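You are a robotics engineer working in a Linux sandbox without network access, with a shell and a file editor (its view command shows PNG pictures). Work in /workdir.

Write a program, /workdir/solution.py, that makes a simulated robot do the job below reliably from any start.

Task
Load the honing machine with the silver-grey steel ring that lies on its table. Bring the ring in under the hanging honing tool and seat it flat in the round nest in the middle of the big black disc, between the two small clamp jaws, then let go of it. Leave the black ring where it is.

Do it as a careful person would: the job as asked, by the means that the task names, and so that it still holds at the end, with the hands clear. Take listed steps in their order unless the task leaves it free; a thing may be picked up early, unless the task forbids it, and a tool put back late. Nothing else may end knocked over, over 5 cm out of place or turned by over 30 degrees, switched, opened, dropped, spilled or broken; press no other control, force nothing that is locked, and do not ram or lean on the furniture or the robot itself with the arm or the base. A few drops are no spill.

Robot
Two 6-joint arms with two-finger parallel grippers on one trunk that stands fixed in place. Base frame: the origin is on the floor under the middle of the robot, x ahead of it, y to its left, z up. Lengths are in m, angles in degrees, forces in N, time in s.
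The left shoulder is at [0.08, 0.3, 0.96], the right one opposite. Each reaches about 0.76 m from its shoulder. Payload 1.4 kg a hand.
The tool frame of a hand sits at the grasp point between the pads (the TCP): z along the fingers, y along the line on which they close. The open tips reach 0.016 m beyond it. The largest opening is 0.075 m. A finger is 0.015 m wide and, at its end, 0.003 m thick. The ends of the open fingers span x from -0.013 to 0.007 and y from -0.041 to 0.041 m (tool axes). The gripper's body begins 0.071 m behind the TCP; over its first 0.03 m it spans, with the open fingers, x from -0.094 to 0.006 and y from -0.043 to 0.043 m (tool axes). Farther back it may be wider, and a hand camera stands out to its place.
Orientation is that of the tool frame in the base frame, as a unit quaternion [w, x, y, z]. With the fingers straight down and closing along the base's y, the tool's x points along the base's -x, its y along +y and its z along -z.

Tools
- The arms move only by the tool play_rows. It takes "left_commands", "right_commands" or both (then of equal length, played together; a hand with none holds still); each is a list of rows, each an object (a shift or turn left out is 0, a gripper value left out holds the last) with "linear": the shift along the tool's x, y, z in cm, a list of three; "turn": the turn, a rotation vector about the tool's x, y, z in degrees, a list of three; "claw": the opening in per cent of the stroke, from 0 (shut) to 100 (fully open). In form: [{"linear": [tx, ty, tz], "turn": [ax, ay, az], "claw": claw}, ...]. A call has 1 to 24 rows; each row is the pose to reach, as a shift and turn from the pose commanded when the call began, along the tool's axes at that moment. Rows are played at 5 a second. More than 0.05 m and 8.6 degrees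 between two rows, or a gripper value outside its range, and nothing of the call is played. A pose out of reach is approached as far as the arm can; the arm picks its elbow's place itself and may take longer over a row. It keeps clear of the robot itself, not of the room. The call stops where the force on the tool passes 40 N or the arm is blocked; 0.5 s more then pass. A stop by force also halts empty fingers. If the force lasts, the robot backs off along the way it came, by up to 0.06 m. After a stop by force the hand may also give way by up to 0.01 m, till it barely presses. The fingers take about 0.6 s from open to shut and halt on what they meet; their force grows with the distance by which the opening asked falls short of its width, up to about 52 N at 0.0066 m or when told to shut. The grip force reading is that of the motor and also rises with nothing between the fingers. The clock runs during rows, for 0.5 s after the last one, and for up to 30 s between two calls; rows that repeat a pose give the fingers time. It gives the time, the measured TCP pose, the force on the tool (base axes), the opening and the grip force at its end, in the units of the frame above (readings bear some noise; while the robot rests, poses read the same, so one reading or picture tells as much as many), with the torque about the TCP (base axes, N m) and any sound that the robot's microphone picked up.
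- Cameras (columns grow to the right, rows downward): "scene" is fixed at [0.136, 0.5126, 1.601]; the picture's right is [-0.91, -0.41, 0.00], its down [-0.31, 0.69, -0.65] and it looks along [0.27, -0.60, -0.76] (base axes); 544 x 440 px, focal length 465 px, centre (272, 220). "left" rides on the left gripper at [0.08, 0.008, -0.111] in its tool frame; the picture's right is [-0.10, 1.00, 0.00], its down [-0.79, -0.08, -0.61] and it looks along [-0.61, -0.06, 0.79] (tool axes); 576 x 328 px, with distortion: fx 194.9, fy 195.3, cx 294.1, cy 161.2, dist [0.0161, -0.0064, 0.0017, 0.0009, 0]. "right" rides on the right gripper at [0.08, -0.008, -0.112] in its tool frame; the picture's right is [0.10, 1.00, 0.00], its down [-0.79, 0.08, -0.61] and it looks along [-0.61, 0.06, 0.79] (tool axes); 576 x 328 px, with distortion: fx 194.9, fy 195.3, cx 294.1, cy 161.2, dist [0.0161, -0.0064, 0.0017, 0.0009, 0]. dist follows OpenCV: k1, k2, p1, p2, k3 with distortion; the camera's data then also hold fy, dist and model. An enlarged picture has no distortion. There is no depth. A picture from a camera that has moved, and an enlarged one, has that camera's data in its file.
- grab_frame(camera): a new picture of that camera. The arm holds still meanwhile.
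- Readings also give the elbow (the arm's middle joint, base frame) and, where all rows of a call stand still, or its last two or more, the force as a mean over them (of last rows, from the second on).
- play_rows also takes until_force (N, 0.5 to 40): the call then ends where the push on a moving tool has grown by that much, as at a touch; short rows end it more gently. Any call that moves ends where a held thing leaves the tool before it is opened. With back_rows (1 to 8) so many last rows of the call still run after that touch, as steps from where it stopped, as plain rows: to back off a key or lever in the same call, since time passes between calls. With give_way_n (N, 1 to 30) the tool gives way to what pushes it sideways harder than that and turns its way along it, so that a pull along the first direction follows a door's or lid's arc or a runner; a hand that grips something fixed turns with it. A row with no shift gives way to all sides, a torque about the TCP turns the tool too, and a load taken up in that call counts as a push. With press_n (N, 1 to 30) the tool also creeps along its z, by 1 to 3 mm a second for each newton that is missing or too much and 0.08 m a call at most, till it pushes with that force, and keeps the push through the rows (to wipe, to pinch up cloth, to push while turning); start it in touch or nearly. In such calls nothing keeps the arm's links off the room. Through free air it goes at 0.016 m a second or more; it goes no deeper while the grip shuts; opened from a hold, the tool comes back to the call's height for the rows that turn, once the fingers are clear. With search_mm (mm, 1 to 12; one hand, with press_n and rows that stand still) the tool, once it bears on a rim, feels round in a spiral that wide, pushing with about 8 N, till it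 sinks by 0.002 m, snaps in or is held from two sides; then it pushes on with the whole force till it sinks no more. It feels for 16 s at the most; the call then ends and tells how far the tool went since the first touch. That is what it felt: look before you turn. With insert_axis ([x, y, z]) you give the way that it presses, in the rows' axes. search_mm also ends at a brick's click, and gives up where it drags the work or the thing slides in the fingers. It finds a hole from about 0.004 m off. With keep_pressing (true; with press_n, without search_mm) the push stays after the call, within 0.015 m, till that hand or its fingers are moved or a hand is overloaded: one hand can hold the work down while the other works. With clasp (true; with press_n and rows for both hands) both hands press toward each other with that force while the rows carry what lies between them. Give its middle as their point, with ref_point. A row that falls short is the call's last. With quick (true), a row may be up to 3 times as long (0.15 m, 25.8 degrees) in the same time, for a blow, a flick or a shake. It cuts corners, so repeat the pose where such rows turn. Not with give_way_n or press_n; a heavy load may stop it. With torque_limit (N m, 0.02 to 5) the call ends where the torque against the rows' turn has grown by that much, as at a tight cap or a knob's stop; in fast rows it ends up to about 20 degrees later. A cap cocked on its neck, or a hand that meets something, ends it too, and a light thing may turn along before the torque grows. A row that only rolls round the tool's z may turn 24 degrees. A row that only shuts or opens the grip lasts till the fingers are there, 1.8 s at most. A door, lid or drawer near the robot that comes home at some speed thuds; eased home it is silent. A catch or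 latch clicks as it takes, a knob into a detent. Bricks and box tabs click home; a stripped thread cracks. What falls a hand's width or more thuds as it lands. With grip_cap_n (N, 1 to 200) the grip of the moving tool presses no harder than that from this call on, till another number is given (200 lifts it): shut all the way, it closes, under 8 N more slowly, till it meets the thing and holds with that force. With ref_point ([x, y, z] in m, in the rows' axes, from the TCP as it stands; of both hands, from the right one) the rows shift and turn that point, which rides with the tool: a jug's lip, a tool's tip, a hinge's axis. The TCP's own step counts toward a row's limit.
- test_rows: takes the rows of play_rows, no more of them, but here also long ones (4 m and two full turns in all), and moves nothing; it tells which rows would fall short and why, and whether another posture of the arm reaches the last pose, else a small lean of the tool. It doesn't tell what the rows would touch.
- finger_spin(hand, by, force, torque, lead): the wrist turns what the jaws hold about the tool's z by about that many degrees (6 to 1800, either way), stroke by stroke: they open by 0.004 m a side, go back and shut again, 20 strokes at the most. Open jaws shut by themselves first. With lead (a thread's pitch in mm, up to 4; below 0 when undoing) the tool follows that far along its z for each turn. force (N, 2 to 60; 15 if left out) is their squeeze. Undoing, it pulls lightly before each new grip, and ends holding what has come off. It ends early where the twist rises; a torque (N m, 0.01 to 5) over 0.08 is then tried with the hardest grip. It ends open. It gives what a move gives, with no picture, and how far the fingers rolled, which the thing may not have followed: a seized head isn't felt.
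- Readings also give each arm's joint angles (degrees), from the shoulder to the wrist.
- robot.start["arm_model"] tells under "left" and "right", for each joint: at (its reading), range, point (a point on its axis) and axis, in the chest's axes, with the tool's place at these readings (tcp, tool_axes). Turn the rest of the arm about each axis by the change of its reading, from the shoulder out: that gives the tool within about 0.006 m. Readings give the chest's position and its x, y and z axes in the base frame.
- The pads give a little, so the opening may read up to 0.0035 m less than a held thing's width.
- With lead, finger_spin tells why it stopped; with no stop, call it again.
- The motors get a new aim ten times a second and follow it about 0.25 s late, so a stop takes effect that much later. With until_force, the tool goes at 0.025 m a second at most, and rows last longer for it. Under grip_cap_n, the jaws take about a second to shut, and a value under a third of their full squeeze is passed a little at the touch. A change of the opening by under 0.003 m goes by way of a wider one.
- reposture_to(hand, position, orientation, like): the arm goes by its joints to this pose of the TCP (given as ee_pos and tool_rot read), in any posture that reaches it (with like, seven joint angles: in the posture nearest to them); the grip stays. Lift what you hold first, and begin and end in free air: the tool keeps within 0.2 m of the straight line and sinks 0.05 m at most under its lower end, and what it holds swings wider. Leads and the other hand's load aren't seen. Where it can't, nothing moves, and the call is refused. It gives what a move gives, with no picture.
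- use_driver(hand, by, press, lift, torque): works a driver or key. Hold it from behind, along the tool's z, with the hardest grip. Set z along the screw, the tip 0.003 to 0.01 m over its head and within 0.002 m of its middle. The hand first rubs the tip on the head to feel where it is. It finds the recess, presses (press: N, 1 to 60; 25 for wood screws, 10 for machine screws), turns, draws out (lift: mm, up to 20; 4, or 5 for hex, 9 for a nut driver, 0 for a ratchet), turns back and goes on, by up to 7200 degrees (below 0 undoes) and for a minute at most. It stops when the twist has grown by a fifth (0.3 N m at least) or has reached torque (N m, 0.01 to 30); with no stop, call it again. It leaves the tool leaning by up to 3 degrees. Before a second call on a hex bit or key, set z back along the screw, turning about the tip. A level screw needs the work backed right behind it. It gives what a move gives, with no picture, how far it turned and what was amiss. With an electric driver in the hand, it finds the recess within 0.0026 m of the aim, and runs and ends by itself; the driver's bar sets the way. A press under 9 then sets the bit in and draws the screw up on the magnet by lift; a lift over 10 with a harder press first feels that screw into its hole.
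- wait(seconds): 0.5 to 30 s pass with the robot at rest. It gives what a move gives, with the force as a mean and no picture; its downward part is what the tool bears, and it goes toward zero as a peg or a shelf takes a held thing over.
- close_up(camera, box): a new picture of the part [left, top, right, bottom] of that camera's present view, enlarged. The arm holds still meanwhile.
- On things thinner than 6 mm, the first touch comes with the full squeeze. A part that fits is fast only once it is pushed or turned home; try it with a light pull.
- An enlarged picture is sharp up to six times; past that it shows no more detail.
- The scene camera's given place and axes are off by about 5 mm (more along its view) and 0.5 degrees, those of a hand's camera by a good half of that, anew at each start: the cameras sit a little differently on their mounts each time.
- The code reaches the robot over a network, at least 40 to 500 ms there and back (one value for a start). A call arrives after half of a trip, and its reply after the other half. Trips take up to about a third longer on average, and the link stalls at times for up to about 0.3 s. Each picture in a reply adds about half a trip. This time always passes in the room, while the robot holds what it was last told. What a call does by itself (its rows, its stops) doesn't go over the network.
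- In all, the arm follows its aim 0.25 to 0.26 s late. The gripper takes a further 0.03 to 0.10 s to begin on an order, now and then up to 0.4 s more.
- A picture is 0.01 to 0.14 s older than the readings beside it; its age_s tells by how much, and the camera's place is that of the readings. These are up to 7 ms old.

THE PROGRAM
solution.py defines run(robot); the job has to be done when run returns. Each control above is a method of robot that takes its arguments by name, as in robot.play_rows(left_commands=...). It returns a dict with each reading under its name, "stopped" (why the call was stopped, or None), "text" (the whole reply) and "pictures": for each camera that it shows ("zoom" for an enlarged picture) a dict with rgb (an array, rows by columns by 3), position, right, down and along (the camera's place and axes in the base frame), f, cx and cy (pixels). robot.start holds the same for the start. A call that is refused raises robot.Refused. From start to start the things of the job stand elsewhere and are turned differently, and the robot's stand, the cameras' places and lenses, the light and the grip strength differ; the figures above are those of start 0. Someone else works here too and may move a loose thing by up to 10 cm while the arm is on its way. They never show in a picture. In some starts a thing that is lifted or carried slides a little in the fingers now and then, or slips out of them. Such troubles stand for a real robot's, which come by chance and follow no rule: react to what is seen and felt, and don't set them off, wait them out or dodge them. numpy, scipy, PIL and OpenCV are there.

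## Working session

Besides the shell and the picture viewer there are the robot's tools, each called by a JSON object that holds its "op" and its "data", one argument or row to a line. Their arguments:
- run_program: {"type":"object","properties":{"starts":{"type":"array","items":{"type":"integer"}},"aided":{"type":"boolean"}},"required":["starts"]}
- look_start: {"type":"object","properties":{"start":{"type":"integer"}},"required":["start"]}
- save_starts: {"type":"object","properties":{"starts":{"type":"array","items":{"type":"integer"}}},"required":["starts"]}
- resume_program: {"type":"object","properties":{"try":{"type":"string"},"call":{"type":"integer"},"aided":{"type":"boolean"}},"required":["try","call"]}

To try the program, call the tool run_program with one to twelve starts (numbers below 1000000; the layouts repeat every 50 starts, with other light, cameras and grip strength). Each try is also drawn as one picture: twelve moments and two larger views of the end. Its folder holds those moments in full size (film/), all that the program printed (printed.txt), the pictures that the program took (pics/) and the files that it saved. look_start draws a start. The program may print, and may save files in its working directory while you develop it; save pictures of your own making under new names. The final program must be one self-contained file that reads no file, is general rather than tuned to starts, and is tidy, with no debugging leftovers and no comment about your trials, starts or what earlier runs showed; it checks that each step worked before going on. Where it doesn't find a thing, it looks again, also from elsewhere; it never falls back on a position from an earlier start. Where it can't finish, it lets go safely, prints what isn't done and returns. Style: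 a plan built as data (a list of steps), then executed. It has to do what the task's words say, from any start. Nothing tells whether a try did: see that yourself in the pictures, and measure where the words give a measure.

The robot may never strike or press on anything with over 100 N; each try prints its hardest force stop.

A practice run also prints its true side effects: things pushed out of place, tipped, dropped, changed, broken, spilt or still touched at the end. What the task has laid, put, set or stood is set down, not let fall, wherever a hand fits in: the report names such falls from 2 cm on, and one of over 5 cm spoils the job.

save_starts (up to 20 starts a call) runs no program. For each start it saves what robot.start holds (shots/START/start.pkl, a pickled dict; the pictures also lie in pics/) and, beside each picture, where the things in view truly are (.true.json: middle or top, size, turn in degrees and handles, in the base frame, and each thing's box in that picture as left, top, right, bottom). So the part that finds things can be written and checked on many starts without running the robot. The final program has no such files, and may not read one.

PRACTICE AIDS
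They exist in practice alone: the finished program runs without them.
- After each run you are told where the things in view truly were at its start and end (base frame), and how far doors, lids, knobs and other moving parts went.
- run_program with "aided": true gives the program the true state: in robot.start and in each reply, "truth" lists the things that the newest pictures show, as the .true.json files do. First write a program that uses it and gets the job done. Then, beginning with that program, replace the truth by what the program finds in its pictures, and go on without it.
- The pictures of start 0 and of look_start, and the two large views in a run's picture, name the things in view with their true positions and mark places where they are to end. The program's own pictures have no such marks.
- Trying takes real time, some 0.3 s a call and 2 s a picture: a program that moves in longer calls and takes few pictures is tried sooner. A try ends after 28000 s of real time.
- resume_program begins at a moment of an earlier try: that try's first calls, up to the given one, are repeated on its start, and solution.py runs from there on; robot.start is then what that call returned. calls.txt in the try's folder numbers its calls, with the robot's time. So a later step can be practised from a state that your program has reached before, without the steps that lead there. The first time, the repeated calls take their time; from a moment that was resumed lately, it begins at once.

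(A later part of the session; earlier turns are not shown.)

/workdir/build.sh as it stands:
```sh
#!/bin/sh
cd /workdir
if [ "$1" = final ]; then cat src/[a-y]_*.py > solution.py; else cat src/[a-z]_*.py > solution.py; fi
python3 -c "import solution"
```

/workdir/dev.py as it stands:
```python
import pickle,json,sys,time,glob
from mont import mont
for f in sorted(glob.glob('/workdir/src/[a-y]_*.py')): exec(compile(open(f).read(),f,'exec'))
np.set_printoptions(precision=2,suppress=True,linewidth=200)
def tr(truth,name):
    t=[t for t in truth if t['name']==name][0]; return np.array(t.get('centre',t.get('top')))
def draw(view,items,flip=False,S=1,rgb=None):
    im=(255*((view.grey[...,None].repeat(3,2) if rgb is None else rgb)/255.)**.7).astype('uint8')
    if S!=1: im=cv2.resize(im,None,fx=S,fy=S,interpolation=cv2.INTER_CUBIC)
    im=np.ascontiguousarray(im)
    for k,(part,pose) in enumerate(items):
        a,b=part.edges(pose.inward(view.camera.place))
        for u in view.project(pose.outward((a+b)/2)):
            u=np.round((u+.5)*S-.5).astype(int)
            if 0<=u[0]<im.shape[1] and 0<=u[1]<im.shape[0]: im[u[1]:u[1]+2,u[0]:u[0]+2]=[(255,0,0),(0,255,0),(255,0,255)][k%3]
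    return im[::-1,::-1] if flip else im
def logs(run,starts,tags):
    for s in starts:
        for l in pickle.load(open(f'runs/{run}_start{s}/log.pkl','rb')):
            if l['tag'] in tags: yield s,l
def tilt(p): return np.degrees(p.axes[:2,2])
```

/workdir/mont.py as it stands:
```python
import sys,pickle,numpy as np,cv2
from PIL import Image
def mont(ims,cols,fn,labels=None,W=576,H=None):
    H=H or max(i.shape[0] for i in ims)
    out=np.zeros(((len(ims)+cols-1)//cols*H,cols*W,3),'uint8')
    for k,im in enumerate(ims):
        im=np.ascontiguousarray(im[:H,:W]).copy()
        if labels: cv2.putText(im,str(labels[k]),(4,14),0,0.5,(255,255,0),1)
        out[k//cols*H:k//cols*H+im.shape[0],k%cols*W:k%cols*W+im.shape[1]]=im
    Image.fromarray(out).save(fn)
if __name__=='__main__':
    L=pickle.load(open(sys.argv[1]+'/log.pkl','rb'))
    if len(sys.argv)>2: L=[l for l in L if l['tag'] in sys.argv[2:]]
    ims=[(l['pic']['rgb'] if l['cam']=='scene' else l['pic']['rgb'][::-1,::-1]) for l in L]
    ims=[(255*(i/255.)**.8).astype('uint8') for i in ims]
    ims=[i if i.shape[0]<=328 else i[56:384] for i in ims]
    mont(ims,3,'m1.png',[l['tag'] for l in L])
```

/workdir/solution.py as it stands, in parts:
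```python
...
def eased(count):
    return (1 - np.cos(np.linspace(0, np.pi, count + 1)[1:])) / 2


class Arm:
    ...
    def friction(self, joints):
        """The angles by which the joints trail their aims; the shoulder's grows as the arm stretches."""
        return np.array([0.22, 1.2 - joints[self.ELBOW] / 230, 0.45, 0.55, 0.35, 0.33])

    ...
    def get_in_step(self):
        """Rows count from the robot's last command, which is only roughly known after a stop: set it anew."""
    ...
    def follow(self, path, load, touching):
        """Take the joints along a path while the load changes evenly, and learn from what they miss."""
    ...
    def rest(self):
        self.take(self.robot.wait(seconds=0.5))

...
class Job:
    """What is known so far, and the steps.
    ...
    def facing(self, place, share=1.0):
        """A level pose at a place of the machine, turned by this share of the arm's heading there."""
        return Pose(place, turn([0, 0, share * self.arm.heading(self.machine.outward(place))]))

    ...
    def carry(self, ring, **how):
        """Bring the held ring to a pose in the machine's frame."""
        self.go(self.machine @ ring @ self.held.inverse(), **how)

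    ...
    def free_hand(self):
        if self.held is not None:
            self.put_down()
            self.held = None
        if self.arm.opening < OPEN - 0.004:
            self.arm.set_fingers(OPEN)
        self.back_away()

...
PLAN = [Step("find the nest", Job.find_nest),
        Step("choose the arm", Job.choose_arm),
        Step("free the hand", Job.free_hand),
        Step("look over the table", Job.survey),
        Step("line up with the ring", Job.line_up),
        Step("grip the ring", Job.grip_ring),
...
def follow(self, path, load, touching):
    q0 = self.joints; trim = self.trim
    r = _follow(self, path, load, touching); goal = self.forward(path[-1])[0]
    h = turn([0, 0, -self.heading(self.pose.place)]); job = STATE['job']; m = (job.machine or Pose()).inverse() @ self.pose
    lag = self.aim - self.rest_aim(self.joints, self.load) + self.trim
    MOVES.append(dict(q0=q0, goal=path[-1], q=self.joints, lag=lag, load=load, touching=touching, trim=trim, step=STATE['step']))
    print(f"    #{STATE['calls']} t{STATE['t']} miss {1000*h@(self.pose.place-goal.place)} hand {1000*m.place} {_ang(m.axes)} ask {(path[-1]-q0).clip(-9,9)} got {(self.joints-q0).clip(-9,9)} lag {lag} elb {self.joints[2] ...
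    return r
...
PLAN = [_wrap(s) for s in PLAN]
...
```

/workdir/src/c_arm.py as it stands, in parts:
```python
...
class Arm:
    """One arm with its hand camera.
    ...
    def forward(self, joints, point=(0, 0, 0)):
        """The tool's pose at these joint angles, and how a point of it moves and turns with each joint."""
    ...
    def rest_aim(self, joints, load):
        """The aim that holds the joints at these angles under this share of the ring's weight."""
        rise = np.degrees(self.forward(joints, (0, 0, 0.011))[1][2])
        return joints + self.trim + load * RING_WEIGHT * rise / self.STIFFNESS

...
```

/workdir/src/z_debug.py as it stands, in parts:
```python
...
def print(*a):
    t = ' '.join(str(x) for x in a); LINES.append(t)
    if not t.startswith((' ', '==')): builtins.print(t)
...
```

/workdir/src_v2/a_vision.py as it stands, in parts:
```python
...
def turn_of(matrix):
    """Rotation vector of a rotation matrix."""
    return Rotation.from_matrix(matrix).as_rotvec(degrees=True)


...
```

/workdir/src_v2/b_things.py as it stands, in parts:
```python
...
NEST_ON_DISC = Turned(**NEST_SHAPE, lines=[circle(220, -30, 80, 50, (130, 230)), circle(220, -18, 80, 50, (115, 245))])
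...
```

```bash
cd /workdir; grep -v "brightness" runs/029_start40/debug.txt | cut -c1-290 | head -80
```

```text
== find the nest t 0.0 call 0
      fit NEST sup 0.67 moved [ 3.5 -1.  -2.9] turned [ 0.  -0.2  0. ] in-machine 
== choose the arm t 0.0 call 1
      fit FINGERS sup 0.82 moved [-1.8  0.   3.3] turned [0. 0. 0.] in-machine [-278.7  231.7    4.6]
== free the hand t 0.0 call 2
    #3 t4.0 miss [-0.5 -0.2 -1.2] hand [-273.5  231.5   20. ] [ 0.2  4.2 -0.5] ask [ 0.  -3.6  0.   0.   0.   0. ] got [ 0.  -3.3  0.   0.1  0.   0. ] lag [ 0.  -1.1  0.  -0.1  0.   0. ] elb 93.4 w 75.0 L0.0 TRUE ring [-225.  -55.  -30.] tilt 0
    #4 t6.6 miss [-0.  -0.   1.7] hand [-278.7  232.    86.7] [ 0.2  4.5 -0.4] ask [-0.1 -2.6 -9.   9.  -0.1 -0. ] got [-0.1 -2.8 -9.   9.   0.   0.1] lag [-0.2 -0.7 -0.4  0.4 -0.3 -0.3] elb 81.9 w 75.0 L0.0 TRUE ring [-225.  -55.  -30.] tilt 0
== look over the table t 6.6 call 4
    #5 t9.8 miss [0.4 0.1 0.1] hand [-279.7   29.9  100.1] [-6.2 37.9 -0.1] ask [ 9. -9.  9. -9.  9.  9.] got [ 9. -9.  9. -9.  9.  9.] lag [ 0.4 -0.3  0.5 -0.7  0.5  0.3] elb 103.4 w 75.0 L0.0 TRUE ring [-225.  -55.  -30.] tilt 0
      fit NEST_ON_DISC sup 0.65 moved [ 12.3 -17.4  44.8] turned [-2.8 -5.6  2.1] in-machine [ 12.3 -17.4  49.8]
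      fit RING sup 0.65 moved [ 7.   1.  -3.6] turned [-1.   0.4  0. ] in-machine [-199.   125.   -33.6]
      fit RING sup 0.61 moved [2.3 0.2 1.1] turned [-0.1  1.6  0. ] in-machine [-231.7  -45.8  -28.9]
      fit RING sup 0.26 moved [ 1.6 -1.4  0.3] turned [0.4 0.5 0. ] in-machine [-226.4  208.6  -29.7]
      fit RING sup 0.61 moved [ 3.5 -1.7 -1.4] turned [-0.1 -3.1  0. ] in-machine [-228.2  -47.5  -30.3]
== line up with the ring t 9.8 call 7
    #8 t14.4 miss [-0.2 -1.4 -0.9] hand [-258.7  -44.4   62.5] [-8.1 62.9  0.1] ask [ 9.   6.2  9.  -9.   9.  -2.8] got [ 9.   6.3  9.  -9.   9.  -2.8] lag [ 0.1  0.5  0.5 -0.7  0.5 -0.3] elb 120.3 w 75.0 L0.0 TRUE ring [-225.  -55.  -30.] tilt 0
      fit RING sup 0.58 moved [-14.    1.3   9.3] turned [-1.5 -0.2  0. ] in-machine [-242.2  -46.2  -21. ]
      fit RING sup 0.58 moved [-14.    1.3   9.3] turned [-1.6 -0.2  0. ] in-machine [-242.2  -46.2  -21. ]
    #10 t16.3 miss [0.3 0.8 0.1] hand [-256.2  -43.5   50.7] [-7.7 63.3 -0.1] ask [-0.1  1.4  1.8 -3.9  0.2 -0.3] got [-0.3  1.5  1.6 -3.6  0.2 -0.1] lag [-0.1  0.5  0.7 -0.9  0.5 -0.5] elb 121.9 w 75.0 L0.0 TRUE ring [-225.  -55.  -30.] tilt 0
      fit RING sup 0.55 moved [1.  2.3 0.2] turned [ 0.1  0.1 -0. ] in-machine [-241.2  -43.9  -20.8]
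      fit RING sup 0.55 moved [1.  2.3 0.2] turned [ 0.1  0.1 -0. ] in-machine [-241.2  -43.9  -20.8]
    grip [-7.9 63.3  0. ] [-240.3  -46.2   -9.5] ring [-242.2  -46.2  -21. ] [-0.1  1.5] TRUE ring [-225.  -55.  -30.] tilt 0
== grip the ring t 16.3 call 11
    #12 t19.4 miss [-0.6 -0.7  0.1] hand [-253.   -44.8    2.7] [-7.9 63.5 -0.2] ask [-0.8  6.9  4.3 -9.  -0.8 -0.7] got [-0.6  6.8  4.7 -9.  -0.7 -0.6] lag [-0.3  0.6  0.2 -0.2 -0.4 -0.5] elb 126.6 w 75.0 L0.0 TRUE ring [-225.  -55.  -30.] tilt 0
== lift the ring t 20.9 call 13
    #14 t22.7 miss [1.1 0.9 2.8] hand [-252.1  -43.6    4.3] [-7.7 64.   0.1] ask [0. 0. 0. 0. 0. 0.] got [ 0.  -0.2  0.  -0.6  0.2 -0.3] lag [-0.1  0.2  0.   0.5 -0.2  0.1] elb 126.6 w 59.3 L0.9 TRUE ring [-225.  -56.  -30.] tilt 0
    #15 t24.9 miss [0.4 1.4 0. ] hand [-250.9  -42.8   43.3] [-7.8 63.9  0.4] ask [-0.  -5.4 -3.6  8.9  0.  -0.1] got [-0.2 -5.3 -3.6  8.9 -0.1 -0.5] lag [-0.1 -0.8 -0.4  0.5  0.   0.1] elb 123.0 w 59.3 L1.0 TRUE ring [-225.  -56.    7.] tilt 0
== check the hold t 24.9 call 15
      fit RING sup 0.54 moved [-1.4  0.8  0. ] turned [-1.7  1.3 -0. ] in-machine [-241.1  -44.1   20. ]
      fit RING sup 0.54 moved [-1.5  0.8  0. ] turned [-1.7  1.3 -0. ] in-machine [-241.1  -44.1   20. ]
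      fit RING sup 0.54 moved [-1.4  0.8  7. ] turned [-1.7  1.3 -0. ] in-machine [-241.1  -44.1   20. ]
    held tip [ 2.1 -0.2 11.3] [-0.  64.2  0. ] cost 0.17 reach 30.0 seat [ 0.1  1.  -8.9]
== bring the ring before the nest t 24.9 call 16
    #17 t29.4 miss [-0.3 -0.7  2.3] hand [-105.5    0.7   47.5] [-7.7 64.6 -0.4] ask [-9.   9.  -9.   1.  -9.  -8.5] got [-9.   9.  -9.   0.5 -9.  -8.2] lag [-0.2  0.9 -0.8  1.  -0.3 -0.6] elb 101.9 w 59.3 L1.0 TRUE ring [-82. -17.  10.] tilt 3
      fit RING sup 0.63 moved [ 0.8 -0.7  0.1] turned [-1.5  0.1 -0. ] in-machine [-94.6  -1.3  24.4]
      fit NEST sup 0.43 moved [-13.6   1.   15.1] turned [-0.1  1.   0. ] in-machine [-13.6   1.   15.1]
      fit NEST sup 0.47 moved [-18.3   2.6  15.2] turned [-0.1  1.2  0. ] in-machine [-18.3   2.6  15.2]
      fit NEST sup 0.44 moved [-21.6  -3.    3.4] turned [-0.4  1.2  0. ] in-machine [-21.6  -3.   15.4]
      fit NEST sup 0.47 moved [-17.6   2.4  27.2] turned [-0.1  1.2  0. ] in-machine [-17.6   2.4  15.2]
    SEEN ring [-76.9  -3.4   7.6] tilt [-1.7  0.4] tip [ 1.6 -0.  11.2] [-0.  64.1  0. ] TRUE ring [-82. -17.  10.] tilt 3
    held tip [ 1.6 -0.  11.2] [-0.  64.1  0. ] cost 0.18 reach 30.0 seat [ 0.1  1.  -9.1]
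== bring the ring under the tool t 29.4 call 18
    #19 t32.2 miss [ 1.7 -1.9  1.2] hand [-95.3  -1.   46. ] [-7.9 66.  -0.3] ask [ 0.2 -3.1  1.1  2.   0.1  0.1] got [ 0.3 -2.9  0.6  2.   0.1  0.1] lag [ 0.1 -1.   0.8  0.8  0.4 -0.1] elb 102.5 w 59.3 L1.0 TRUE ring [-89. -13.  24.] tilt 3
    #20 t35.9 miss [-0.1  1.1  1.2] hand [-9.4  2.5 43.5] [-9.  65.3 -0.7] ask [-5.8  9.  -9.   9.  -6.8 -2. ] got [-5.9  9.  -9.   9.  -6.8 -2. ] lag [-0.1  1.1 -1.1  1.6 -0.2 -0.4] elb 77.7 w 59.3 L1.0 TRUE ring [ -6. -14.  22.] tilt 4
== centre the ring over the nest t 35.9 call 20
      fit RING sup 0.58 moved [ 0.6 -0.9  0.2] turned [-1.9  0.2 -0. ] in-machine [ 1.8 -0.3 20.7]
      fit RING sup 0.58 moved [ 0.6 -0.9  0.2] turned [-2.   0.1 -0. ] in-machine [ 1.9 -0.3 20.8]
      fit RING sup 0.56 moved [ 0.7 -0.9  7.3] turned [-1.9 -0.2 -0. ] in-machine [ 2.  -0.3 20.9]
      fit NEST sup 0.37 moved [ 6.   3.8 -0.5] turned [-1.8 -1.9  0. ] in-machine [ 6.   3.8 -0.5]
      fit NEST sup 0.57 moved [ 9.  14.6 -0.3] turned [ 1.2 -2.9  0. ] in-machine [ 9.  14.6 -0.3]
      fit NEST sup 0.66 moved [  9.3  14.9 -12.3] turned [ 1.3 -3.1  0. ] in-machine [ 9.3 14.9 -0.3]
    SEEN ring [ -6.6 -14.1  21.7] tilt [2.  2.2] tip [ 1.3  0.2 11.1] [-0. 64.  0.] TRUE ring [ -6. -14.  22.] tilt 4
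      STOPPED stopped in row 15 (left hand): the arm was blocked; the commanded pose is now the measured one | 
    #22 t40.9 miss [ -7.3  -1.9 -17.3] hand [-19.1   2.8  32.4] [-4.9 60.2  0.1] ask [ 0.   0.   0.  -1.   4.9  0. ] got [0.1 0.5 0.1 2.3 4.3 0. ] lag [ 0.   1.7  1.2  4.4 -0.5 -0. ] elb 77.8 w 59.4 L1.0 TRUE ring [-9.  4. 11.] tilt 3
centre the ring over the nest: the arm was stopped (stopped in row 15 (left hand): the arm was blocked; the commanded pose is now the measured one)
== free the hand t 40.9 call 22
      STOPPED stopped in row 6 (left hand): the arm was blocked; the commanded pose is now the measured one | 
    #23 t43.2 miss [ -5.4   0.  -10.8] hand [-24.1   4.8  32.9] [-5.  58.5  0.5] ask [-0.  -0.7 -1.5  2.2  0.1  0. ] got [ 0.  -0.8 -0.2  2.7 -0.1  0.1] lag [ 0.   1.7  1.2  4.3 -0.5 -0. ] elb 77.6 w 59.5 L1.0 TRUE ring [-15.   6.  11.] tilt 4
free the hand: the arm was stopped (stopped in row 6 (left hand): the arm was blocked; the commanded pose is now the measured one)
== free the hand t 43.2 call 23
      STOPPED stopped in row 5 (left hand): the arm was blocked; the commanded pose is now the measured one | 
    #24 t45.3 miss [-3.1  0.  -7.6] hand [-27.    6.   36.4] [-5.2 57.5  0.9] ask [-0.  -0.6 -1.7  2.3  0.1  0. ] got [-0.1 -0.5 -0.8  2.4 -0.2  0. ] lag [ 0.   1.7  1.2  4.3 -0.5 -0. ] elb 76.8 w 59.5 L1.0 TRUE ring [-19.   7.  15.] tilt 5
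free the hand: the arm was stopped (stopped in row 5 (left hand): the arm was blocked; the commanded pose is now the measured one)
== free the hand t 45.3 call 24
      STOPPED stopped in row 5 (left hand): the arm was blocked; the commanded pose is now the measured one | 
    #25 t47.4 miss [-3.4 -1.6 -4.1] hand [-30.7   5.8  40. ] [-5.5 56.6  1.2] ask [ 0.1 -0.4 -1.1  1.6  0.1 -0. ] got [ 0.2 -0.7 -0.5  2.2 -0.2  0. ] lag [ 0.   1.6  1.2  4.2 -0.5 -0. ] elb 76.3 w 59.5 L1.0 TRUE ring [-23.   8.  19.] tilt 6
free the hand: the arm was stopped (stopped in row 5 (left hand): the arm was blocked; the commanded pose is now the measured one)
== free the hand t 47.4 call 25
      STOPPED stopped in row 4 (left hand): the arm was blocked; the commanded pose is now the measured one | 
    #26 t49.3 miss [ -2.5   0.8 -11.4] hand [-32.7   7.5  32.8] [-5.7 55.2  1.7] ask [-0.  -0.2 -0.7  0.8  0.  -0.1] got [-0.2  0.4  0.   1.  -0.2 -0.2] lag [ 0.   1.6  1.2  4.1 -0.5  0. ] elb 76.3 w 59.5 L1.0 TRUE ring [-26.   9.  12.] tilt 7
free the hand: the arm was stopped (stopped in row 4 (left hand): the arm was blocked; the commanded pose is now the measured one)
== free the hand t 49.3 call 26
      STOPPED stopped in row 5 (left hand): the arm was blocked; the commanded pose is now the measured one | 
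    #27 t51.4 miss [-3.1 -1.9 -9.7] hand [-36.3   6.9  34.7] [-6.2 54.   2.2] ask [ 0.1 -0.5 -1.9  2.4  0.  -0. ] got [ 0.2 -0.3 -1.   2.5 -0.2 -0.2] lag [ 0.   1.6  1.2  4.1 -0.5  0. ] elb 75.3 w 59.5 L1.0 TRUE ring [-30.  10.  14.] tilt 9
free the hand: the arm was stopped (stopped in row 5 (left hand): the arm was blocked; the commanded pose is now the measured one)
== free the hand t 51.4 call 27
    #28 t53.0 miss [ 8.  -1.  15.9] hand [-29.3   3.   60.4] [-6.1 57.6  1.2] ask [ 0.  -0.4 -1.6  2.  -0.  -0. ] got [ 0.1 -1.  -1.3 -1.4  0.2 -0.2] lag [-0.   0.1 -1.   4.5 -0.3  0.2] elb 74.0 w 59.5 L1.0 TRUE ring [-21.   6.  36.] tilt 5
    #29 t54.5 miss [ 8.5  1.3 17.9] hand [-27.9   4.9  62.4] [-5.8 57.7  0.9] ask [-0.1  0.6 -0.3  3.4 -0.2  0.2] got [-0.2  0.1 -0.5  0.3  0.   0.3] lag [-0.1  1.7 -0.5  4.2 -0.5  0.2] elb 73.5 w 59.5 L1.0 TRUE ring [-20.   5.  40.] tilt 5
    #30 t56.1 miss [ 9.3 -2.2 16.5] hand [-28.5   1.3  61. ] [-6.4 57.8  1. ] ask [ 0.1  0.5  0.2  3.1 -0.2 -0.1] got [ 0.2  0.1  0.1 -0.4 -0.3 -0.4] lag [ 0.2  1.8  0.3  4.6 -0.3  0. ] elb 73.6 w 59.5 L1.0 TRUE ring [-19.   5.  39.] tilt 5
    #31 t57.7 miss [ 8.   0.5 13.4] hand [-28.7   4.4  57.9] [-5.9 57.4  1.2] ask [-0.1  0.4  0.1  3.5  0.1  0.3] got [-0.1  0.1  0.3  0.1  0.4  0.1] lag [-0.2  1.8 -0.   4.5 -0.3  0.6] elb 73.9 w 59.5 L1.0 TRUE ring [-21.   5.  36.] tilt 5
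```

```bash
cd /workdir; cat > t18.py <<'E'
from dev import *
class R: pass
r=R(); r.start=pickle.load(open('shots/0/start.pkl','rb'))
arm=Arm(r,'left')
rows=[]
for f in sorted(glob.glob('runs/01[6-9]_*/moves.pkl')+glob.glob('runs/02[0469]_*/moves.pkl')):
    for i,m in enumerate(pickle.load(open(f,'rb'))):
        if m['load']<0.5: continue
        q=m['q']; aim=arm.rest_aim(q,m['load'])+m['lag']
        a,b=arm.forward(aim)[0],arm.forward(q)[0]
        rows.append((1000*np.linalg.norm(a.place-b.place),np.linalg.norm(turn_of(a.axes@b.axes.T)),f[5:-10],m['step'][:10],i,(m['goal']-m['q0']),aim-q))
        if '029' in f and i<14:
            est=arm.rest_aim(m['goal'],m['load'])+m['trim']
            print(i,m['step'][:10],'err %.1f'%rows[-1][0],'trim',m['trim'],'aim(no lead)-goal',est-m['goal'],'%.1f'%(1000*np.linalg.norm(arm.forward(est)[0].place-arm.forward(m['goal'])[0].place)))
rows.sort(key=lambda r:-r[0])
for r in rows[:12]: print('%.1f %.1f'%r[:2],*r[2:])
print(np.percentile([r[0] for r in rows],[10,50,90,99]))
print('centre'); 
for r in [r for r in rows if r[3].startswith('centre')][:12]: print('%.1f %.1f'%r[:2],*r[2:])
print('big asks')
for r in sorted([r for r in rows if r[3].startswith('centre')],key=lambda r:-np.abs(r[5]).max())[:12]: print('%.1f %.1f'%r[:2],*r[2:])
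E
python3 t18.py; grep -l blocked runs/*/printed.txt
```

```text
6 lift the r err 24.5 trim [-0.   -0.11 -0.04  0.    0.04 -0.12] aim(no lead)-goal [-0.   -1.21 -0.93 -3.46  0.93 -0.09] 29.2
7 lift the r err 39.6 trim [-0.   -0.11 -0.04  0.    0.04 -0.12] aim(no lead)-goal [-0.   -1.33 -1.1  -3.88  1.01 -0.08] 32.9
8 bring the  err 36.5 trim [ 0.06 -0.14 -0.02 -0.    0.09  0.03] aim(no lead)-goal [ 0.06 -1.65 -1.19 -4.51  0.55  0.08] 43.5
9 bring the  err 41.6 trim [ 0.03 -0.02 -0.16  0.19  0.07 -0.07] aim(no lead)-goal [ 0.03 -1.52 -1.34 -4.34  0.52 -0.02] 42.5
10 bring the  err 39.0 trim [-0.02 -0.1   0.02  0.19  0.09 -0.08] aim(no lead)-goal [-0.02 -1.81 -1.21 -4.44  0.4  -0.02] 47.4
11 centre the err 0.1 trim [ 0.03  0.01 -0.25  0.33  0.1  -0.09] aim(no lead)-goal [ 0.03 -1.69 -1.48 -4.29  0.5  -0.04] 47.5
12 free the h err 0.1 trim [ 0.03  0.01 -0.25  0.33  0.1  -0.09] aim(no lead)-goal [ 0.03 -1.67 -1.46 -4.1   0.56 -0.07] 45.9
13 free the h err 0.1 trim [ 0.03  0.01 -0.25  0.33  0.1  -0.09] aim(no lead)-goal [ 0.03 -1.66 -1.45 -4.01  0.59 -0.07] 45.0
73.0 9.9 018_start13 centre the 9 [-0.29 -1.66  2.7  -2.59 -0.92  0.77] [-0.12 -2.43 -3.23 -4.22 -0.31  0.27]
68.9 9.6 019_start11 centre the 11 [ 0.   -0.54  0.   -0.35 -0.2   0.  ] [-0.09 -2.68 -2.11 -4.75 -0.33  0.  ]
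67.7 8.7 018_start11 centre the 15 [ 0.   -1.31  0.    1.77  0.    0.  ] [-0.04 -2.87 -2.31 -3.53  0.16 -0.01]
67.1 9.0 018_start11 centre the 10 [ 0.   -0.93  0.    0.96  0.3   0.  ] [-0.08 -2.9  -1.9  -4.16  0.46 -0.06]
66.5 9.8 019_start63 centre the 11 [-0.11 -0.17  0.4  -3.03 -0.35 -0.09] [-0.22 -2.96 -0.64 -6.15 -0.28 -0.1 ]
64.2 8.6 016_start16 centre the 21 [ 0.   -0.74  0.    0.62  0.73  0.  ] [-0.08 -2.98 -1.44 -4.17  0.14  0.01]
62.9 8.5 020_start3 lift the r 17 [-0.01 -0.59 -0.87  1.44 -0.03  0.03] [-0.1  -3.29 -1.71 -3.45  0.41 -0.06]
62.8 8.7 019_start29 centre the 11 [ 0.   -0.96  0.    0.48  0.    0.  ] [ 0.06 -3.22 -1.26 -4.19  0.56 -0.04]
62.1 8.7 016_start16 free the h 8 [ 0.06 -0.55 -1.29  1.82  0.02  0.07] [ 0.1  -3.05 -1.96 -3.55  0.88  0.18]
61.8 8.7 018_start6 centre the 10 [0.   0.   0.   0.   0.31 0.  ] [-0.02 -3.43  0.15 -5.41  0.48 -0.09]
61.5 8.8 019_start29 centre the 12 [ 0.   -0.53  0.   -0.54  0.    0.  ] [-0.02 -3.13 -0.92 -4.73  0.51 -0.03]
61.2 8.3 026_start209 centre the 10 [ 0.   -0.83  0.    0.51  0.    0.  ] [-0.19 -3.38 -0.89 -4.02  0.41  0.02]
[30.09 39.04 51.93 63.38]
centre
73.0 9.9 018_start13 centre the 9 [-0.29 -1.66  2.7  -2.59 -0.92  0.77] [-0.12 -2.43 -3.23 -4.22 -0.31  0.27]
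68.9 9.6 019_start11 centre the 11 [ 0.   -0.54  0.   -0.35 -0.2   0.  ] [-0.09 -2.68 -2.11 -4.75 -0.33  0.  ]
67.7 8.7 018_start11 centre the 15 [ 0.   -1.31  0.    1.77  0.    0.  ] [-0.04 -2.87 -2.31 -3.53  0.16 -0.01]
67.1 9.0 018_start11 centre the 10 [ 0.   -0.93  0.    0.96  0.3   0.  ] [-0.08 -2.9  -1.9  -4.16  0.46 -0.06]
66.5 9.8 019_start63 centre the 11 [-0.11 -0.17  0.4  -3.03 -0.35 -0.09] [-0.22 -2.96 -0.64 -6.15 -0.28 -0.1 ]
64.2 8.6 016_start16 centre the 21 [ 0.   -0.74  0.    0.62  0.73  0.  ] [-0.08 -2.98 -1.44 -4.17  0.14  0.01]
62.8 8.7 019_start29 centre the 11 [ 0.   -0.96  0.    0.48  0.    0.  ] [ 0.06 -3.22 -1.26 -4.19  0.56 -0.04]
61.8 8.7 018_start6 centre the 10 [0.   0.   0.   0.   0.31 0.  ] [-0.02 -3.43  0.15 -5.41  0.48 -0.09]
61.5 8.8 019_start29 centre the 12 [ 0.   -0.53  0.   -0.54  0.    0.  ] [-0.02 -3.13 -0.92 -4.73  0.51 -0.03]
61.2 8.3 026_start209 centre the 10 [ 0.   -0.83  0.    0.51  0.    0.  ] [-0.19 -3.38 -0.89 -4.02  0.41  0.02]
61.2 8.8 019_start63 centre the 12 [ 0.05 -0.17 -0.1   0.67  0.11  0.07] [-0.06 -3.75  1.16 -6.21  0.09  0.14]
60.9 8.6 019_start25 centre the 14 [ 0.   -1.3   0.    1.49  0.    0.  ] [-0.08 -3.22 -0.84 -4.53  0.56  0.04]
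big asks
44.1 7.3 020_start13 centre the 23 [-0.66  3.24 -5.    2.52 -1.13  0.25] [-0.29 -1.03 -1.48 -4.77 -0.5   0.17]
0.1 0.0 029_start40 centre the 11 [ 0.    0.    0.   -0.99  4.9   0.  ] [ 0.   -0.   -0.   -0.02  0.   -0.  ]
66.5 9.8 019_start63 centre the 11 [-0.11 -0.17  0.4  -3.03 -0.35 -0.09] [-0.22 -2.96 -0.64 -6.15 -0.28 -0.1 ]
55.5 8.1 018_start63 centre the 9 [-0.21  1.78 -2.94  0.92 -0.83  0.4 ] [-0.12 -2.27 -1.07 -4.79 -0.15  0.3 ]
73.0 9.9 018_start13 centre the 9 [-0.29 -1.66  2.7  -2.59 -0.92  0.77] [-0.12 -2.43 -3.23 -4.22 -0.31  0.27]
52.6 7.9 018_start13 centre the 10 [ 0.05  1.29 -2.7   0.81  0.06 -0.07] [ 0.02 -3.01  0.93 -5.86  0.3   0.01]
47.7 7.8 019_start63 centre the 10 [-0.35  1.8  -2.28  1.11 -0.74  0.47] [-0.23 -2.48  0.87 -6.14 -0.47  0.15]
44.1 7.1 024_start4 centre the 14 [0.   0.   0.   0.44 2.04 0.  ] [ 0.02 -1.71 -1.21 -4.09  1.08  0.03]
45.4 7.6 020_start4 centre the 20 [ 0.    0.    0.   -0.33  1.94  0.  ] [ 0.08 -1.63 -1.2  -4.58  1.29  0.15]
44.5 6.7 018_start20 centre the 18 [0.   0.   0.   0.44 1.82 0.  ] [-0.02 -1.79 -1.21 -3.69  0.78  0.01]
67.7 8.7 018_start11 centre the 15 [ 0.   -1.31  0.    1.77  0.    0.  ] [-0.04 -2.87 -2.31 -3.53  0.16 -0.01]
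41.4 6.7 024_start7 centre the 11 [0.   0.   0.   0.35 1.7  0.  ] [-0.07 -1.56 -1.14 -3.99  0.71 -0.13]
runs/028_start40/printed.txt
runs/029_start40/printed.txt
```

```bash
cd /workdir; grep -v "brightness" runs/029_start40/debug.txt | cut -c1-290 | tail -n +81; python3 - <<'E'
import pickle
L=pickle.load(open('runs/029_start40/log.pkl','rb'))
print([ (t['name'],t.get('centre'),t.get('size')) for t in L[0]['truth']])
E
```

```text
    #32 t59.9 miss [10.4 -1.5  9.8] hand [-94.2  -5.3  55.9] [-6.  61.   0.4] ask [ 4.7 -9.   9.  -9.   4.2  2.4] got [ 5.  -9.   9.  -9.   4.7  1.7] lag [-0.  -0.7  0.2  4.4 -0.3  1.1] elb 97.5 w 59.5 L1.0 TRUE ring [-82.  -2.  33.] tilt 1
    #33 t63.5 miss [11.3 -1.3  8.5] hand [-207.5  -93.1   41.6] [-27.6  67.9   0.3] ask [ 9.  -9.   9.  -9.  -8.1 -4.2] got [ 9.  -9.   9.  -9.  -7.6 -5.5] lag [-0.1 -1.9  0.5  5.3 -1.   1.2] elb 121.6 w 59.5 L1.0 TRUE ring [-191.  -94.   17.] tilt 5
      STOPPED stopped in row 13 (left hand): the arm was blocked; the commanded pose is now the measured one | 
    #34 t67.2 miss [ 7.5  1.3 -1.2] hand [-208.8  -88.7   -8.1] [-27.7  65.6   0.6] ask [-0.3  4.1  3.7 -3.8 -0.5  1.3] got [-0.4  6.   3.1 -6.7 -0.5  0.2] lag [-0.   1.4  1.1  4.8 -0.3 -0. ] elb 124.7 w 59.4 L1.0 TRUE ring [-194.  -90.  -30.] tilt 1
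free the hand: the arm was stopped (stopped in row 13 (left hand): the arm was blocked; the commanded pose is now the measured one)
      STOPPED stopped in row 9 (left hand): the arm was blocked; the commanded pose is now the measured one | 
    #35 t70.1 miss [-7.1 -0.2 -9.8] hand [-214.4  -84.4   22.1] [-27.8  63.6   1.2] ask [ 0.  -5.9 -3.2  9.  -0.  -0.1] got [ 0.1 -6.1 -2.1  9.  -0.1 -0.1] lag [-0.   1.3  1.1  4.7 -0.3 -0. ] elb 122.6 w 59.0 L1.0 TRUE ring [-201.  -85.    0.] tilt 2
letting go: the arm was stopped (stopped in row 9 (left hand): the arm was blocked; the commanded pose is now the measured one)
    #36 t72.1 miss [ 7.9 -0.5 25.9] hand [-208.6  -89.8   69. ] [-27.7  68.8   0.1] ask [-0.  -2.6 -2.3  5.   0.   0. ] got [ 0.1 -3.8 -2.3  0.8  0.3 -0.3] lag [-0.1  0.2 -0.6  5.3 -0.3  0.3] elb 120.3 w 59.0 L1.0 TRUE ring [-193.  -91.   45.] tilt 3
    #37 t73.7 miss [ 7.6 -0.4 23.6] hand [-208.8  -89.5   66.7] [-27.9  68.4  -0.2] ask [-0.1  1.2 -0.   4.2 -0.3  0.3] got [-0.2  0.1 -0.1  0.3 -0.6  0.4] lag [-0.3  1.9 -0.3  5.  -0.1  0.4] elb 120.2 w 59.0 L1.0 TRUE ring [-194.  -93.   44.] tilt 3
    #38 t75.3 miss [ 7.5 -1.3 21.3] hand [-209.4  -90.2   64.4] [-27.8  68.1   0. ] ask [ 0.1  1.1  0.1  3.9  0.3 -0.1] got [ 0.2  0.3  0.   0.   0.4 -0.2] lag [0.  1.9 0.1 5.  0.3 0.2] elb 120.2 w 59.0 L1.0 TRUE ring [-193.  -92.   42.] tilt 3
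    #39 t76.9 miss [ 7.2  0.8 21.3] hand [-208.3  -88.3   64.4] [-27.6  68.1  -0. ] ask [-0.1  0.8  0.1  3.9 -0.1  0.1] got [-0.3  0.   0.1  0.  -0.1  0. ] lag [-0.2  1.9  0.3  5.   0.1  0.6] elb 120.3 w 59.0 L1.0 TRUE ring [-193.  -91.   41.] tilt 3
    #40 t78.7 miss [ 8.3 -0.4 20.1] hand [-209.2  -90.5   53.2] [-27.5  68.3  -1.1] ask [0.2 1.9 1.6 0.8 0.1 1.3] got [ 0.3  1.4  1.3 -2.9  0.1  1.1] lag [0.1 1.6 0.6 4.8 0.3 0.7] elb 121.6 w 59.0 L1.0 TRUE ring [-193.  -92.   30.] tilt 4
      STOPPED stopped in row 16 (left hand): the arm was blocked; the commanded pose is now the measured one | 
    #41 t83.0 miss [ 2.9 -0.2 -0.5] hand [-213.3  -86.9   -7.4] [-27.5  64.2  -0.2] ask [-0.1  6.2  3.7 -5.5  0.   0.2] got [-0.1  6.8  3.2 -5.7 -0.1  0.3] lag [ 0.   1.4  1.1  4.7 -0.3 -0. ] elb 124.8 w 59.0 L1.0 TRUE ring [-199.  -88.  -29.] tilt 2
letting go: the arm was stopped (stopped in row 16 (left hand): the arm was blocked; the commanded pose is now the measured one)
    #42 t85.2 miss [ 5.8 -0.6 13.4] hand [-209.2  -91.    46. ] [-27.8  67.9  -0.9] ask [-0.  -5.7 -3.4  9.  -0.  -0. ] got [ 0.  -5.9 -3.   5.1 -0.2 -0.4] lag [-0.1 -0.1 -0.8  4.9 -0.2  0.2] elb 121.8 w 59.0 L1.0 TRUE ring [-194.  -93.   22.] tilt 4
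    #43 t86.6 miss [ 7.   1.5 14.6] hand [-206.9  -90.2   47.2] [-27.1  67.9  -1.4] ask [-0.   0.2 -0.4  3.9  0.2  0.4] got [-0.2  0.  -0.4  0.3  0.2  0.6] lag [ 0.1  0.9 -0.6  4.6  0.4  0.3] elb 121.4 w 59.0 L1.0 TRUE ring [-192.  -93.   24.] tilt 4
      STOPPED stopped in row 5 (left hand): the arm was blocked; the commanded pose is now the measured one | 
    #44 t88.7 miss [ -3.5  -0.3 -10.4] hand [-216.2  -84.9   22.2] [-27.6  62.8  -0.1] ask [ 0.2  0.2  0.   3.6 -0.  -0.2] got [ 0.2  0.7  0.6  4.  -0.1  0.1] lag [-0.   1.3  1.1  4.6 -0.3 -0. ] elb 122.0 w 59.0 L1.0 TRUE ring [-203.  -84.    0.] tilt 3
letting go: the arm was stopped (stopped in row 5 (left hand): the arm was blocked; the commanded pose is now the measured one)
Not done: free the hand; look over the table; line up with the ring; grip the ring; lift the ring; check the hold; bring the ring before the nest; bring the ring under the tool; centre the ring over the nest; lower the ring into the nest; let go; check the seat; withdraw
[('raw ring', [0.455, 0.015, 0.871], [0.06, 0.06, 0.022]), ('honing nest', None, [0.064, 0.064]), ('master ring', [0.477, 0.187, 0.871], [0.06, 0.06, 0.022]), ('clamp jaw', [0.68, 0.139, 0.909], None), ('clamp jaw', [0.68, 0.001, 0.909], None)]
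```

```bash
cd /workdir; ./build.sh final; cat >> solution.py <<'E'

np.set_printoptions(precision=1, suppress=True, linewidth=200)
def run(robot):
    job = Job(robot)
    for step in PLAN[:8]: step.action(job)
    arm = job.arm
    job.carry(job.facing([-0.12, 0, 0.045], 0.3))
    print('twist', turn_of(arm.twist.axes))
    base = arm.joints.copy()
    out = []
    def trial(tag, change, rests, rows=None):
        path = [arm.joints + s * np.array(change) for s in eased(rows or 4 + int(2 * np.abs(change).max()))]
        path += path[-1:] * rests
        seen = {}
        play = arm.play
        def spy(aims, opening=None):
            seen['aims'] = aims; return play(aims, opening)
        arm.play = spy
        a0, q0 = arm.aim.copy(), arm.joints.copy()
        st = arm.follow(path, 1.0, True); arm.play = play
        e = lambda a, q: (1000 * np.linalg.norm(arm.forward(a)[0].place - arm.forward(q)[0].place), np.linalg.norm(turn_of(arm.forward(a)[0].axes @ arm.forward(q)[0].axes.T)))
        out.append('%s rows %d err0 %.0f %.1f err1 %.0f %.1f %s' % (tag, len(seen['aims']), *e(a0, q0), *e(seen['aims'][-1], path[-1] if st else arm.joints), (st or '')[:50]))
        if st:
            arm.aim = arm.rest_aim(base, 1.0); arm.get_in_step(); arm.rest()
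    for rests in (0, 6, 14):
        trial('up', [0, -1, 0, 0, 0, 0], rests); trial('down', [0, 1, 0, 0, 0, 0], rests)
        trial('upall', [0, -.7, -.7, -1, 0, 0], rests); trial('downall', [0, .7, .7, 1, 0, 0], rests)
        trial('yaw', [0, 0, 0, -1, 5, 0], rests // 2); trial('back', [0, 0, 0, 1, -5, 0], rests // 2)
        trial('still', [0, 0, 0, 0, 0, 0], rests)
    print('\n'.join(out))
    job.free_hand()
E
python3 -c "import solution"
```

```text
(no output)
```

{"op": "run_program", "data": {
  "starts": [40,30],
  "aided": true
}}

```text
start 40: the program ran to its end; ended at 128 s after 49 calls; force stops 0; side effects: none; picture: runs/030_start40/film.png
truly, at the start (base frame, m): raw ring middle [0.455, 0.015, 0.871], turned -23.0 degrees; honing nest top [0.68, 0.07, 0.89], turned -90.0 degrees; master ring middle [0.477, 0.187, 0.871], turned -90.0 degrees; clamp jaw middle [0.68, 0.139, 0.909], slid to -0.0 (shut 0.0, open 0.022); clamp jaw middle [0.68, 0.001, 0.909], slid to -0.0 (shut 0.0, open 0.022)
truly, at the end (base frame, m): raw ring middle [0.494, -0.036, 0.871], turned -43.0 degrees; honing nest top [0.68, 0.07, 0.89], turned -90.0 degrees; master ring middle [0.477, 0.187, 0.871], turned -90.0 degrees; clamp jaw middle [0.68, 0.001, 0.909], slid to -0.0 (shut 0.0, open 0.022); clamp jaw middle [0.68, 0.139, 0.909], slid to -0.0 (shut 0.0, open 0.022); honing mandrel middle [0.68, 0.07, 1.196], turned to 0.0 degrees (shut 0.0, open 360.0)
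truly, parts that move: clamp jaw slides from 0 (shut) to 22 (open) mm: -0 at the start, -0 to -0 on the way, -0 at the end; honing mandrel turns from 0 (shut) to 360 (open) degrees: 0 at the start, 0 to 0 on the way, 0 at the end
twist [-0.2  5.9  3.3]
up rows 8 err0 35 5.9 err1 49 8.2 
down rows 8 err0 49 8.2 err1 33 6.0 
upall rows 8 err0 33 6.0 err1 54 9.1 stopped in row 8 (left hand): the arm was blocked;
downall rows 8 err0 42 7.4 err1 27 5.1 
yaw rows 16 err0 27 5.1 err1 39 7.0 
back rows 16 err0 39 7.0 err1 36 6.0 
still rows 6 err0 36 6.0 err1 38 6.6 
up rows 14 err0 38 6.6 err1 44 7.4 
down rows 14 err0 44 7.4 err1 39 6.7 
upall rows 14 err0 39 6.7 err1 43 7.1 
downall rows 14 err0 43 7.1 err1 39 6.6 
yaw rows 19 err0 39 6.6 err1 39 6.9 
back rows 19 err0 39 6.9 err1 40 6.9 
still rows 12 err0 40 6.9 err1 40 7.0 
up rows 22 err0 40 7.0 err1 42 7.2 
down rows 22 err0 42 7.2 err1 39 6.6 
upall rows 22 err0 39 6.6 err1 42 7.3 stopped in row 22 (left hand): the arm was blocked
downall rows 22 err0 57 8.8 err1 38 6.6 
yaw rows 23 err0 38 6.6 err1 36 6.4 
back rows 23 err0 36 6.4 err1 37 6.4 
still rows 20 err0 37 6.4 err1 37 6.4

start 30: the program ran to its end; ended at 131 s after 45 calls; force stops 0; side effects: none; picture: runs/030_start30/film.png
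truly, at the start (base frame, m): raw ring middle [0.451, -0.003, 0.871], turned 0.0 degrees; honing nest top [0.68, 0.07, 0.89], turned -90.0 degrees; master ring middle [0.484, 0.187, 0.871], turned -90.0 degrees; clamp jaw middle [0.68, 0.139, 0.909], slid to -0.0 (shut 0.0, open 0.022); clamp jaw middle [0.68, 0.001, 0.909], slid to -0.0 (shut 0.0, open 0.022)
truly, at the end (base frame, m): raw ring middle [0.481, -0.023, 0.871], turned -18.0 degrees; honing nest top [0.68, 0.07, 0.89], turned -90.0 degrees; master ring middle [0.484, 0.187, 0.871], turned -90.0 degrees; clamp jaw middle [0.68, 0.001, 0.909], slid to -0.0 (shut 0.0, open 0.022); clamp jaw middle [0.68, 0.139, 0.909], slid to -0.0 (shut 0.0, open 0.022); honing mandrel middle [0.68, 0.07, 1.196], turned to 0.0 degrees (shut 0.0, open 360.0)
truly, parts that move: clamp jaw slides from 0 (shut) to 22 (open) mm: -0 at the start, -0 to -0 on the way, -0 at the end; honing mandrel turns from 0 (shut) to 360 (open) degrees: 0 at the start, 0 to 0 on the way, 0 at the end
twist [-1.6 -2.9  0.3]
up rows 8 err0 35 5.4 err1 50 8.0 
down rows 8 err0 50 8.0 err1 32 5.6 
upall rows 8 err0 32 5.6 err1 54 8.7 
downall rows 8 err0 54 8.7 err1 27 5.1 
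yaw rows 16 err0 27 5.1 err1 41 7.2 
back rows 16 err0 41 7.2 err1 38 6.5 
still rows 6 err0 38 6.5 err1 40 6.7 
up rows 14 err0 40 6.7 err1 45 7.4 
down rows 14 err0 45 7.4 err1 39 6.7 
upall rows 14 err0 39 6.7 err1 42 7.0 
downall rows 14 err0 42 7.0 err1 36 6.1 
yaw rows 19 err0 36 6.1 err1 41 7.1 
back rows 19 err0 41 7.1 err1 40 6.8 
still rows 12 err0 40 6.8 err1 40 6.6 
up rows 22 err0 40 6.6 err1 41 7.0 
down rows 22 err0 41 7.0 err1 36 6.1 
upall rows 22 err0 36 6.1 err1 42 7.0 
downall rows 22 err0 42 7.0 err1 38 6.5 
yaw rows 23 err0 38 6.5 err1 39 6.7 
back rows 23 err0 39 6.7 err1 41 7.1 
still rows 20 err0 41 7.1 err1 39 6.6
```

```bash
cd /workdir; for s in 22 13; do grep -A4 "FORCED BUMP" runs/025_start$s/debug.txt | cut -c1-260; done; grep -B1 -A1 "#15 " runs/021_start0/debug.txt | cut -c1-260;  python3 - <<'E'
import glob,re,numpy as np
T=[]
for f in sorted(glob.glob('runs/01[6-9]_*/debug.txt')+glob.glob('runs/02*/debug.txt')):
    m=re.search(r'fit NEST_ON_DISC sup (\S+) moved \[([^\]]*)\] turned \[([^\]]*)\]',open(f).read())
    if m: T.append((np.array(m.group(3).split(),float),f[5:-10],m.group(1)))
T.sort(key=lambda t:t[0][1])
for t in T[:10]+T[-6:]: print(t)
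print(np.std([t[0] for t in T],0),np.mean([t[0] for t in T],0))
E
```

```text
FORCED BUMP (-0.215, 0.03, -0.025)
    #8 t17.9 miss [-2.1 -0.1 -3. ] hand [-216.8   31.    62. ] [-23.1  29.1   0. ] ask [-8.8  9.  -9.   9.  -9.  -9. ] got [-8.8  9.  -9.   9.  -9.  -9. ] lag [-0.3  0.6 -0.2 -0.  -0.3 -0.3] elb 69.7 w 75.1 L0.0 TRUE ring [-211.  -88.  -30.] tilt 0
    #9 t23.1 miss [ 0.   0.2 12.9] hand [-214.9   30.1  -12.1] [-22.7  30.4  -0.2] ask [-0.   2.8  9.  -9.   0.1  0.1] got [-0.1  1.7  9.  -9.   0.1  0.2] lag [-0.   1.9  1.7 -2.5  0.4 -0. ] elb 84.5 w 75.0 L0.0 TRUE ring [-211.  -88.  -30.] tilt 0
no stop
    #10 t28.0 miss [-0.8 -1.3 73.5] hand [-216.4   29.3  -21.5] [-23.4  32.6  -0.5] ask [ 0.1  7.6  7.5 -9.   0.  -0.1] got [ 0.2 -1.2  4.8 -5.7 -0.2 -0.4] lag [ 0.1  9.9  3.4 -9.8  0.6 -0.1] elb 89.3 w 74.5 L0.0 TRUE ring [-211.  -88.  -30.] tilt 0
FORCED BUMP (-0.215, 0.04, -0.025)
    #8 t13.7 miss [-1.5 -0.3 -1.3] hand [-216.5   40.5   63.7] [-19.4  29.5   0.2] ask [-8.2  9.  -9.   9.  -9.  -9. ] got [-8.1  9.  -9.   9.  -9.  -9. ] lag [-0.3  0.8 -0.6  0.4 -0.4 -0.3] elb 49.7 w 75.2 L0.0 TRUE ring [-215.  -47.  -30.] tilt 0
    #9 t18.5 miss [-0.7 -0.3 13.7] hand [-215.8   40.1  -11.3] [-19.5  30.1  -0.5] ask [-0.1  0.5  9.  -9.  -0.1  0.1] got [-0.2 -0.5  9.  -9.  -0.7  0. ] lag [-0.1  1.8  1.8 -2.8  0.3  0.1] elb 67.7 w 75.1 L0.0 TRUE ring [-215.  -47.  -30.] tilt 0
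no stop
    #10 t23.1 miss [-1.8 -3.1 75. ] hand [-218.1   38.2  -20. ] [-19.9  32.1  -1.1] ask [ 0.1  6.3  8.4 -9.   0.6  0.1] got [ 0.2 -1.9  5.8 -6.  -0.3  0. ] lag [ 0.2  9.3  3.3 -9.4  1.5  0.4] elb 73.5 w 74.6 L0.0 TRUE ring [-215.  -47.  -30.] tilt 0
== line up with the ring t 23.9 call 14
    #15 t35.4 miss [ -23.    55.2 -107.9] hand [-293.7  -64.   -44.3] [25.5 52.9  7.6] ask [-9. -9.  9. -9. -9. -9.] got [-9.  -1.8  9.  -9.  -9.  -9. ] lag [ -3.5 -15.3 -11.7  18.3  10.7  -4. ] elb 153.7 w 74.0 L0.0 TRUE ring [-214.  -90.  -30.] tilt 0
      fit RING sup 0.21 moved [-2.6  8.9 12.1] turned [ 0.2 -3.1  0. ] in-machine [-217.1  -78.6  -18.2]
(array([-2.8, -5.6,  2.1]), '029_start40', '0.65')
(array([-1.5, -3. ,  1.5]), '018_start68', '0.70')
(array([-3.9, -3. ,  3. ]), '020_start9', '0.63')
(array([-3.7, -2.9,  3.3]), '021_start9', '0.63')
(array([-4.1, -2.8,  2.4]), '026_start209', '0.66')
(array([-1.5, -2.6,  1.5]), '016_start18', '0.65')
(array([ 1. , -1.5,  1.8]), '020_start7', '0.67')
(array([ 1. , -1.5,  1.6]), '021_start7', '0.68')
(array([ 0.7, -1.5,  0.7]), '024_start7', '0.66')
(array([ 0.5, -1.4,  2. ]), '021_start12', '0.57')
(array([-0.5,  3.9,  3.1]), '018_start63', '0.65')
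(array([-2.5,  4. , -0.7]), '018_start21', '0.64')
(array([-0.1,  4.3, -0.3]), '016_start6', '0.67')
(array([-0.1,  4.3, -0.2]), '018_start6', '0.69')
(array([0.1, 4.4, 0.6]), '018_start56', '0.65')
(array([-0.1,  4.8,  0.5]), '026_start206', '0.69')
[2.54164194 2.22142831 1.89425282] [-0.7075  1.4725  1.3675]
```

```bash
cd /workdir; ./build.sh final; cat >> solution.py <<'E'

np.set_printoptions(precision=2, suppress=True, linewidth=200)
def run(robot):
    job = Job(robot)
    for step in PLAN[:8]: step.action(job)
    arm = job.arm
    job.carry(job.facing([-0.12, 0, 0.055], 0.3))
    base = arm.joints.copy()
    out = []
    P = np.array([0, 1, 1, 1, 0, 0.])
    def err():
        a, b = arm.forward(arm.aim)[0], arm.forward(arm.joints)[0]
        return '%s %.0fmm %.1fdeg' % ((arm.aim - arm.joints)[1:4], 1000 * np.linalg.norm(a.place - b.place), np.linalg.norm(turn_of(a.axes @ b.axes.T)))
    def reset():
        arm.trim = np.zeros(6); arm.in_step = False
        arm.aim = arm.rest_aim(base - 1.0 * P, 1.0); arm.get_in_step()
        st = arm.play([arm.rest_aim(base, 1.0) + 0.8 * P * arm.friction(base)] * 4)
        out.append('reset ' + err() + ' ' + (st or '')[:45])
    def ramp(tag, mask, rows):
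        reset()
        for k in range(14):
            st = arm.play([arm.aim - 0.2 * np.array(mask) * arm.friction(base)] * rows)
            out.append(f'  {tag} {k} ' + (st[:55] if st else err()))
            if st: break
    ramp('all', P, 1); ramp('all5', P, 5); ramp('wrist', [0, 0, 0, 1, 0, 0], 2); ramp('arm', [0, 1, 1, 0, 0, 0], 2)
    for n in (3, 8, 16):
        reset(); a = arm.aim
        st = arm.play([a - 2.5 * P * arm.friction(base)] * n + [a] * 4); out.append(f'  peak {n} ' + (st[:55] if st else err()))
    open('exp.txt', 'w').write('\n'.join(out))
    reset(); job.free_hand()
E
python3 -c "import solution"
```

```text
(no output)
```

{"op": "run_program", "data": {
  "starts": [40],
  "aided": true
}}

```text
start 40: the program ran to its end; ended at 116 s after 82 calls; force stops 0; side effects: none; picture: runs/031_start40/film.png
truly, at the start (base frame, m): raw ring middle [0.455, 0.015, 0.871], turned -23.0 degrees; honing nest top [0.68, 0.07, 0.89], turned -90.0 degrees; master ring middle [0.477, 0.187, 0.871], turned -90.0 degrees; clamp jaw middle [0.68, 0.139, 0.909], slid to -0.0 (shut 0.0, open 0.022); clamp jaw middle [0.68, 0.001, 0.909], slid to -0.0 (shut 0.0, open 0.022)
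truly, at the end (base frame, m): raw ring middle [0.495, -0.037, 0.871], turned -44.0 degrees; honing nest top [0.68, 0.07, 0.89], turned -90.0 degrees; master ring middle [0.477, 0.187, 0.871], turned -90.0 degrees; clamp jaw middle [0.68, 0.001, 0.909], slid to -0.0 (shut 0.0, open 0.022); clamp jaw middle [0.68, 0.139, 0.909], slid to -0.0 (shut 0.0, open 0.022); honing mandrel middle [0.68, 0.07, 1.196], turned to 0.0 degrees (shut 0.0, open 360.0)
truly, parts that move: clamp jaw slides from 0 (shut) to 22 (open) mm: -0 at the start, -0 to -0 on the way, -0 at the end; honing mandrel turns from 0 (shut) to 360 (open) degrees: 0 at the start, 0 to 0 on the way, 0 at the end
```

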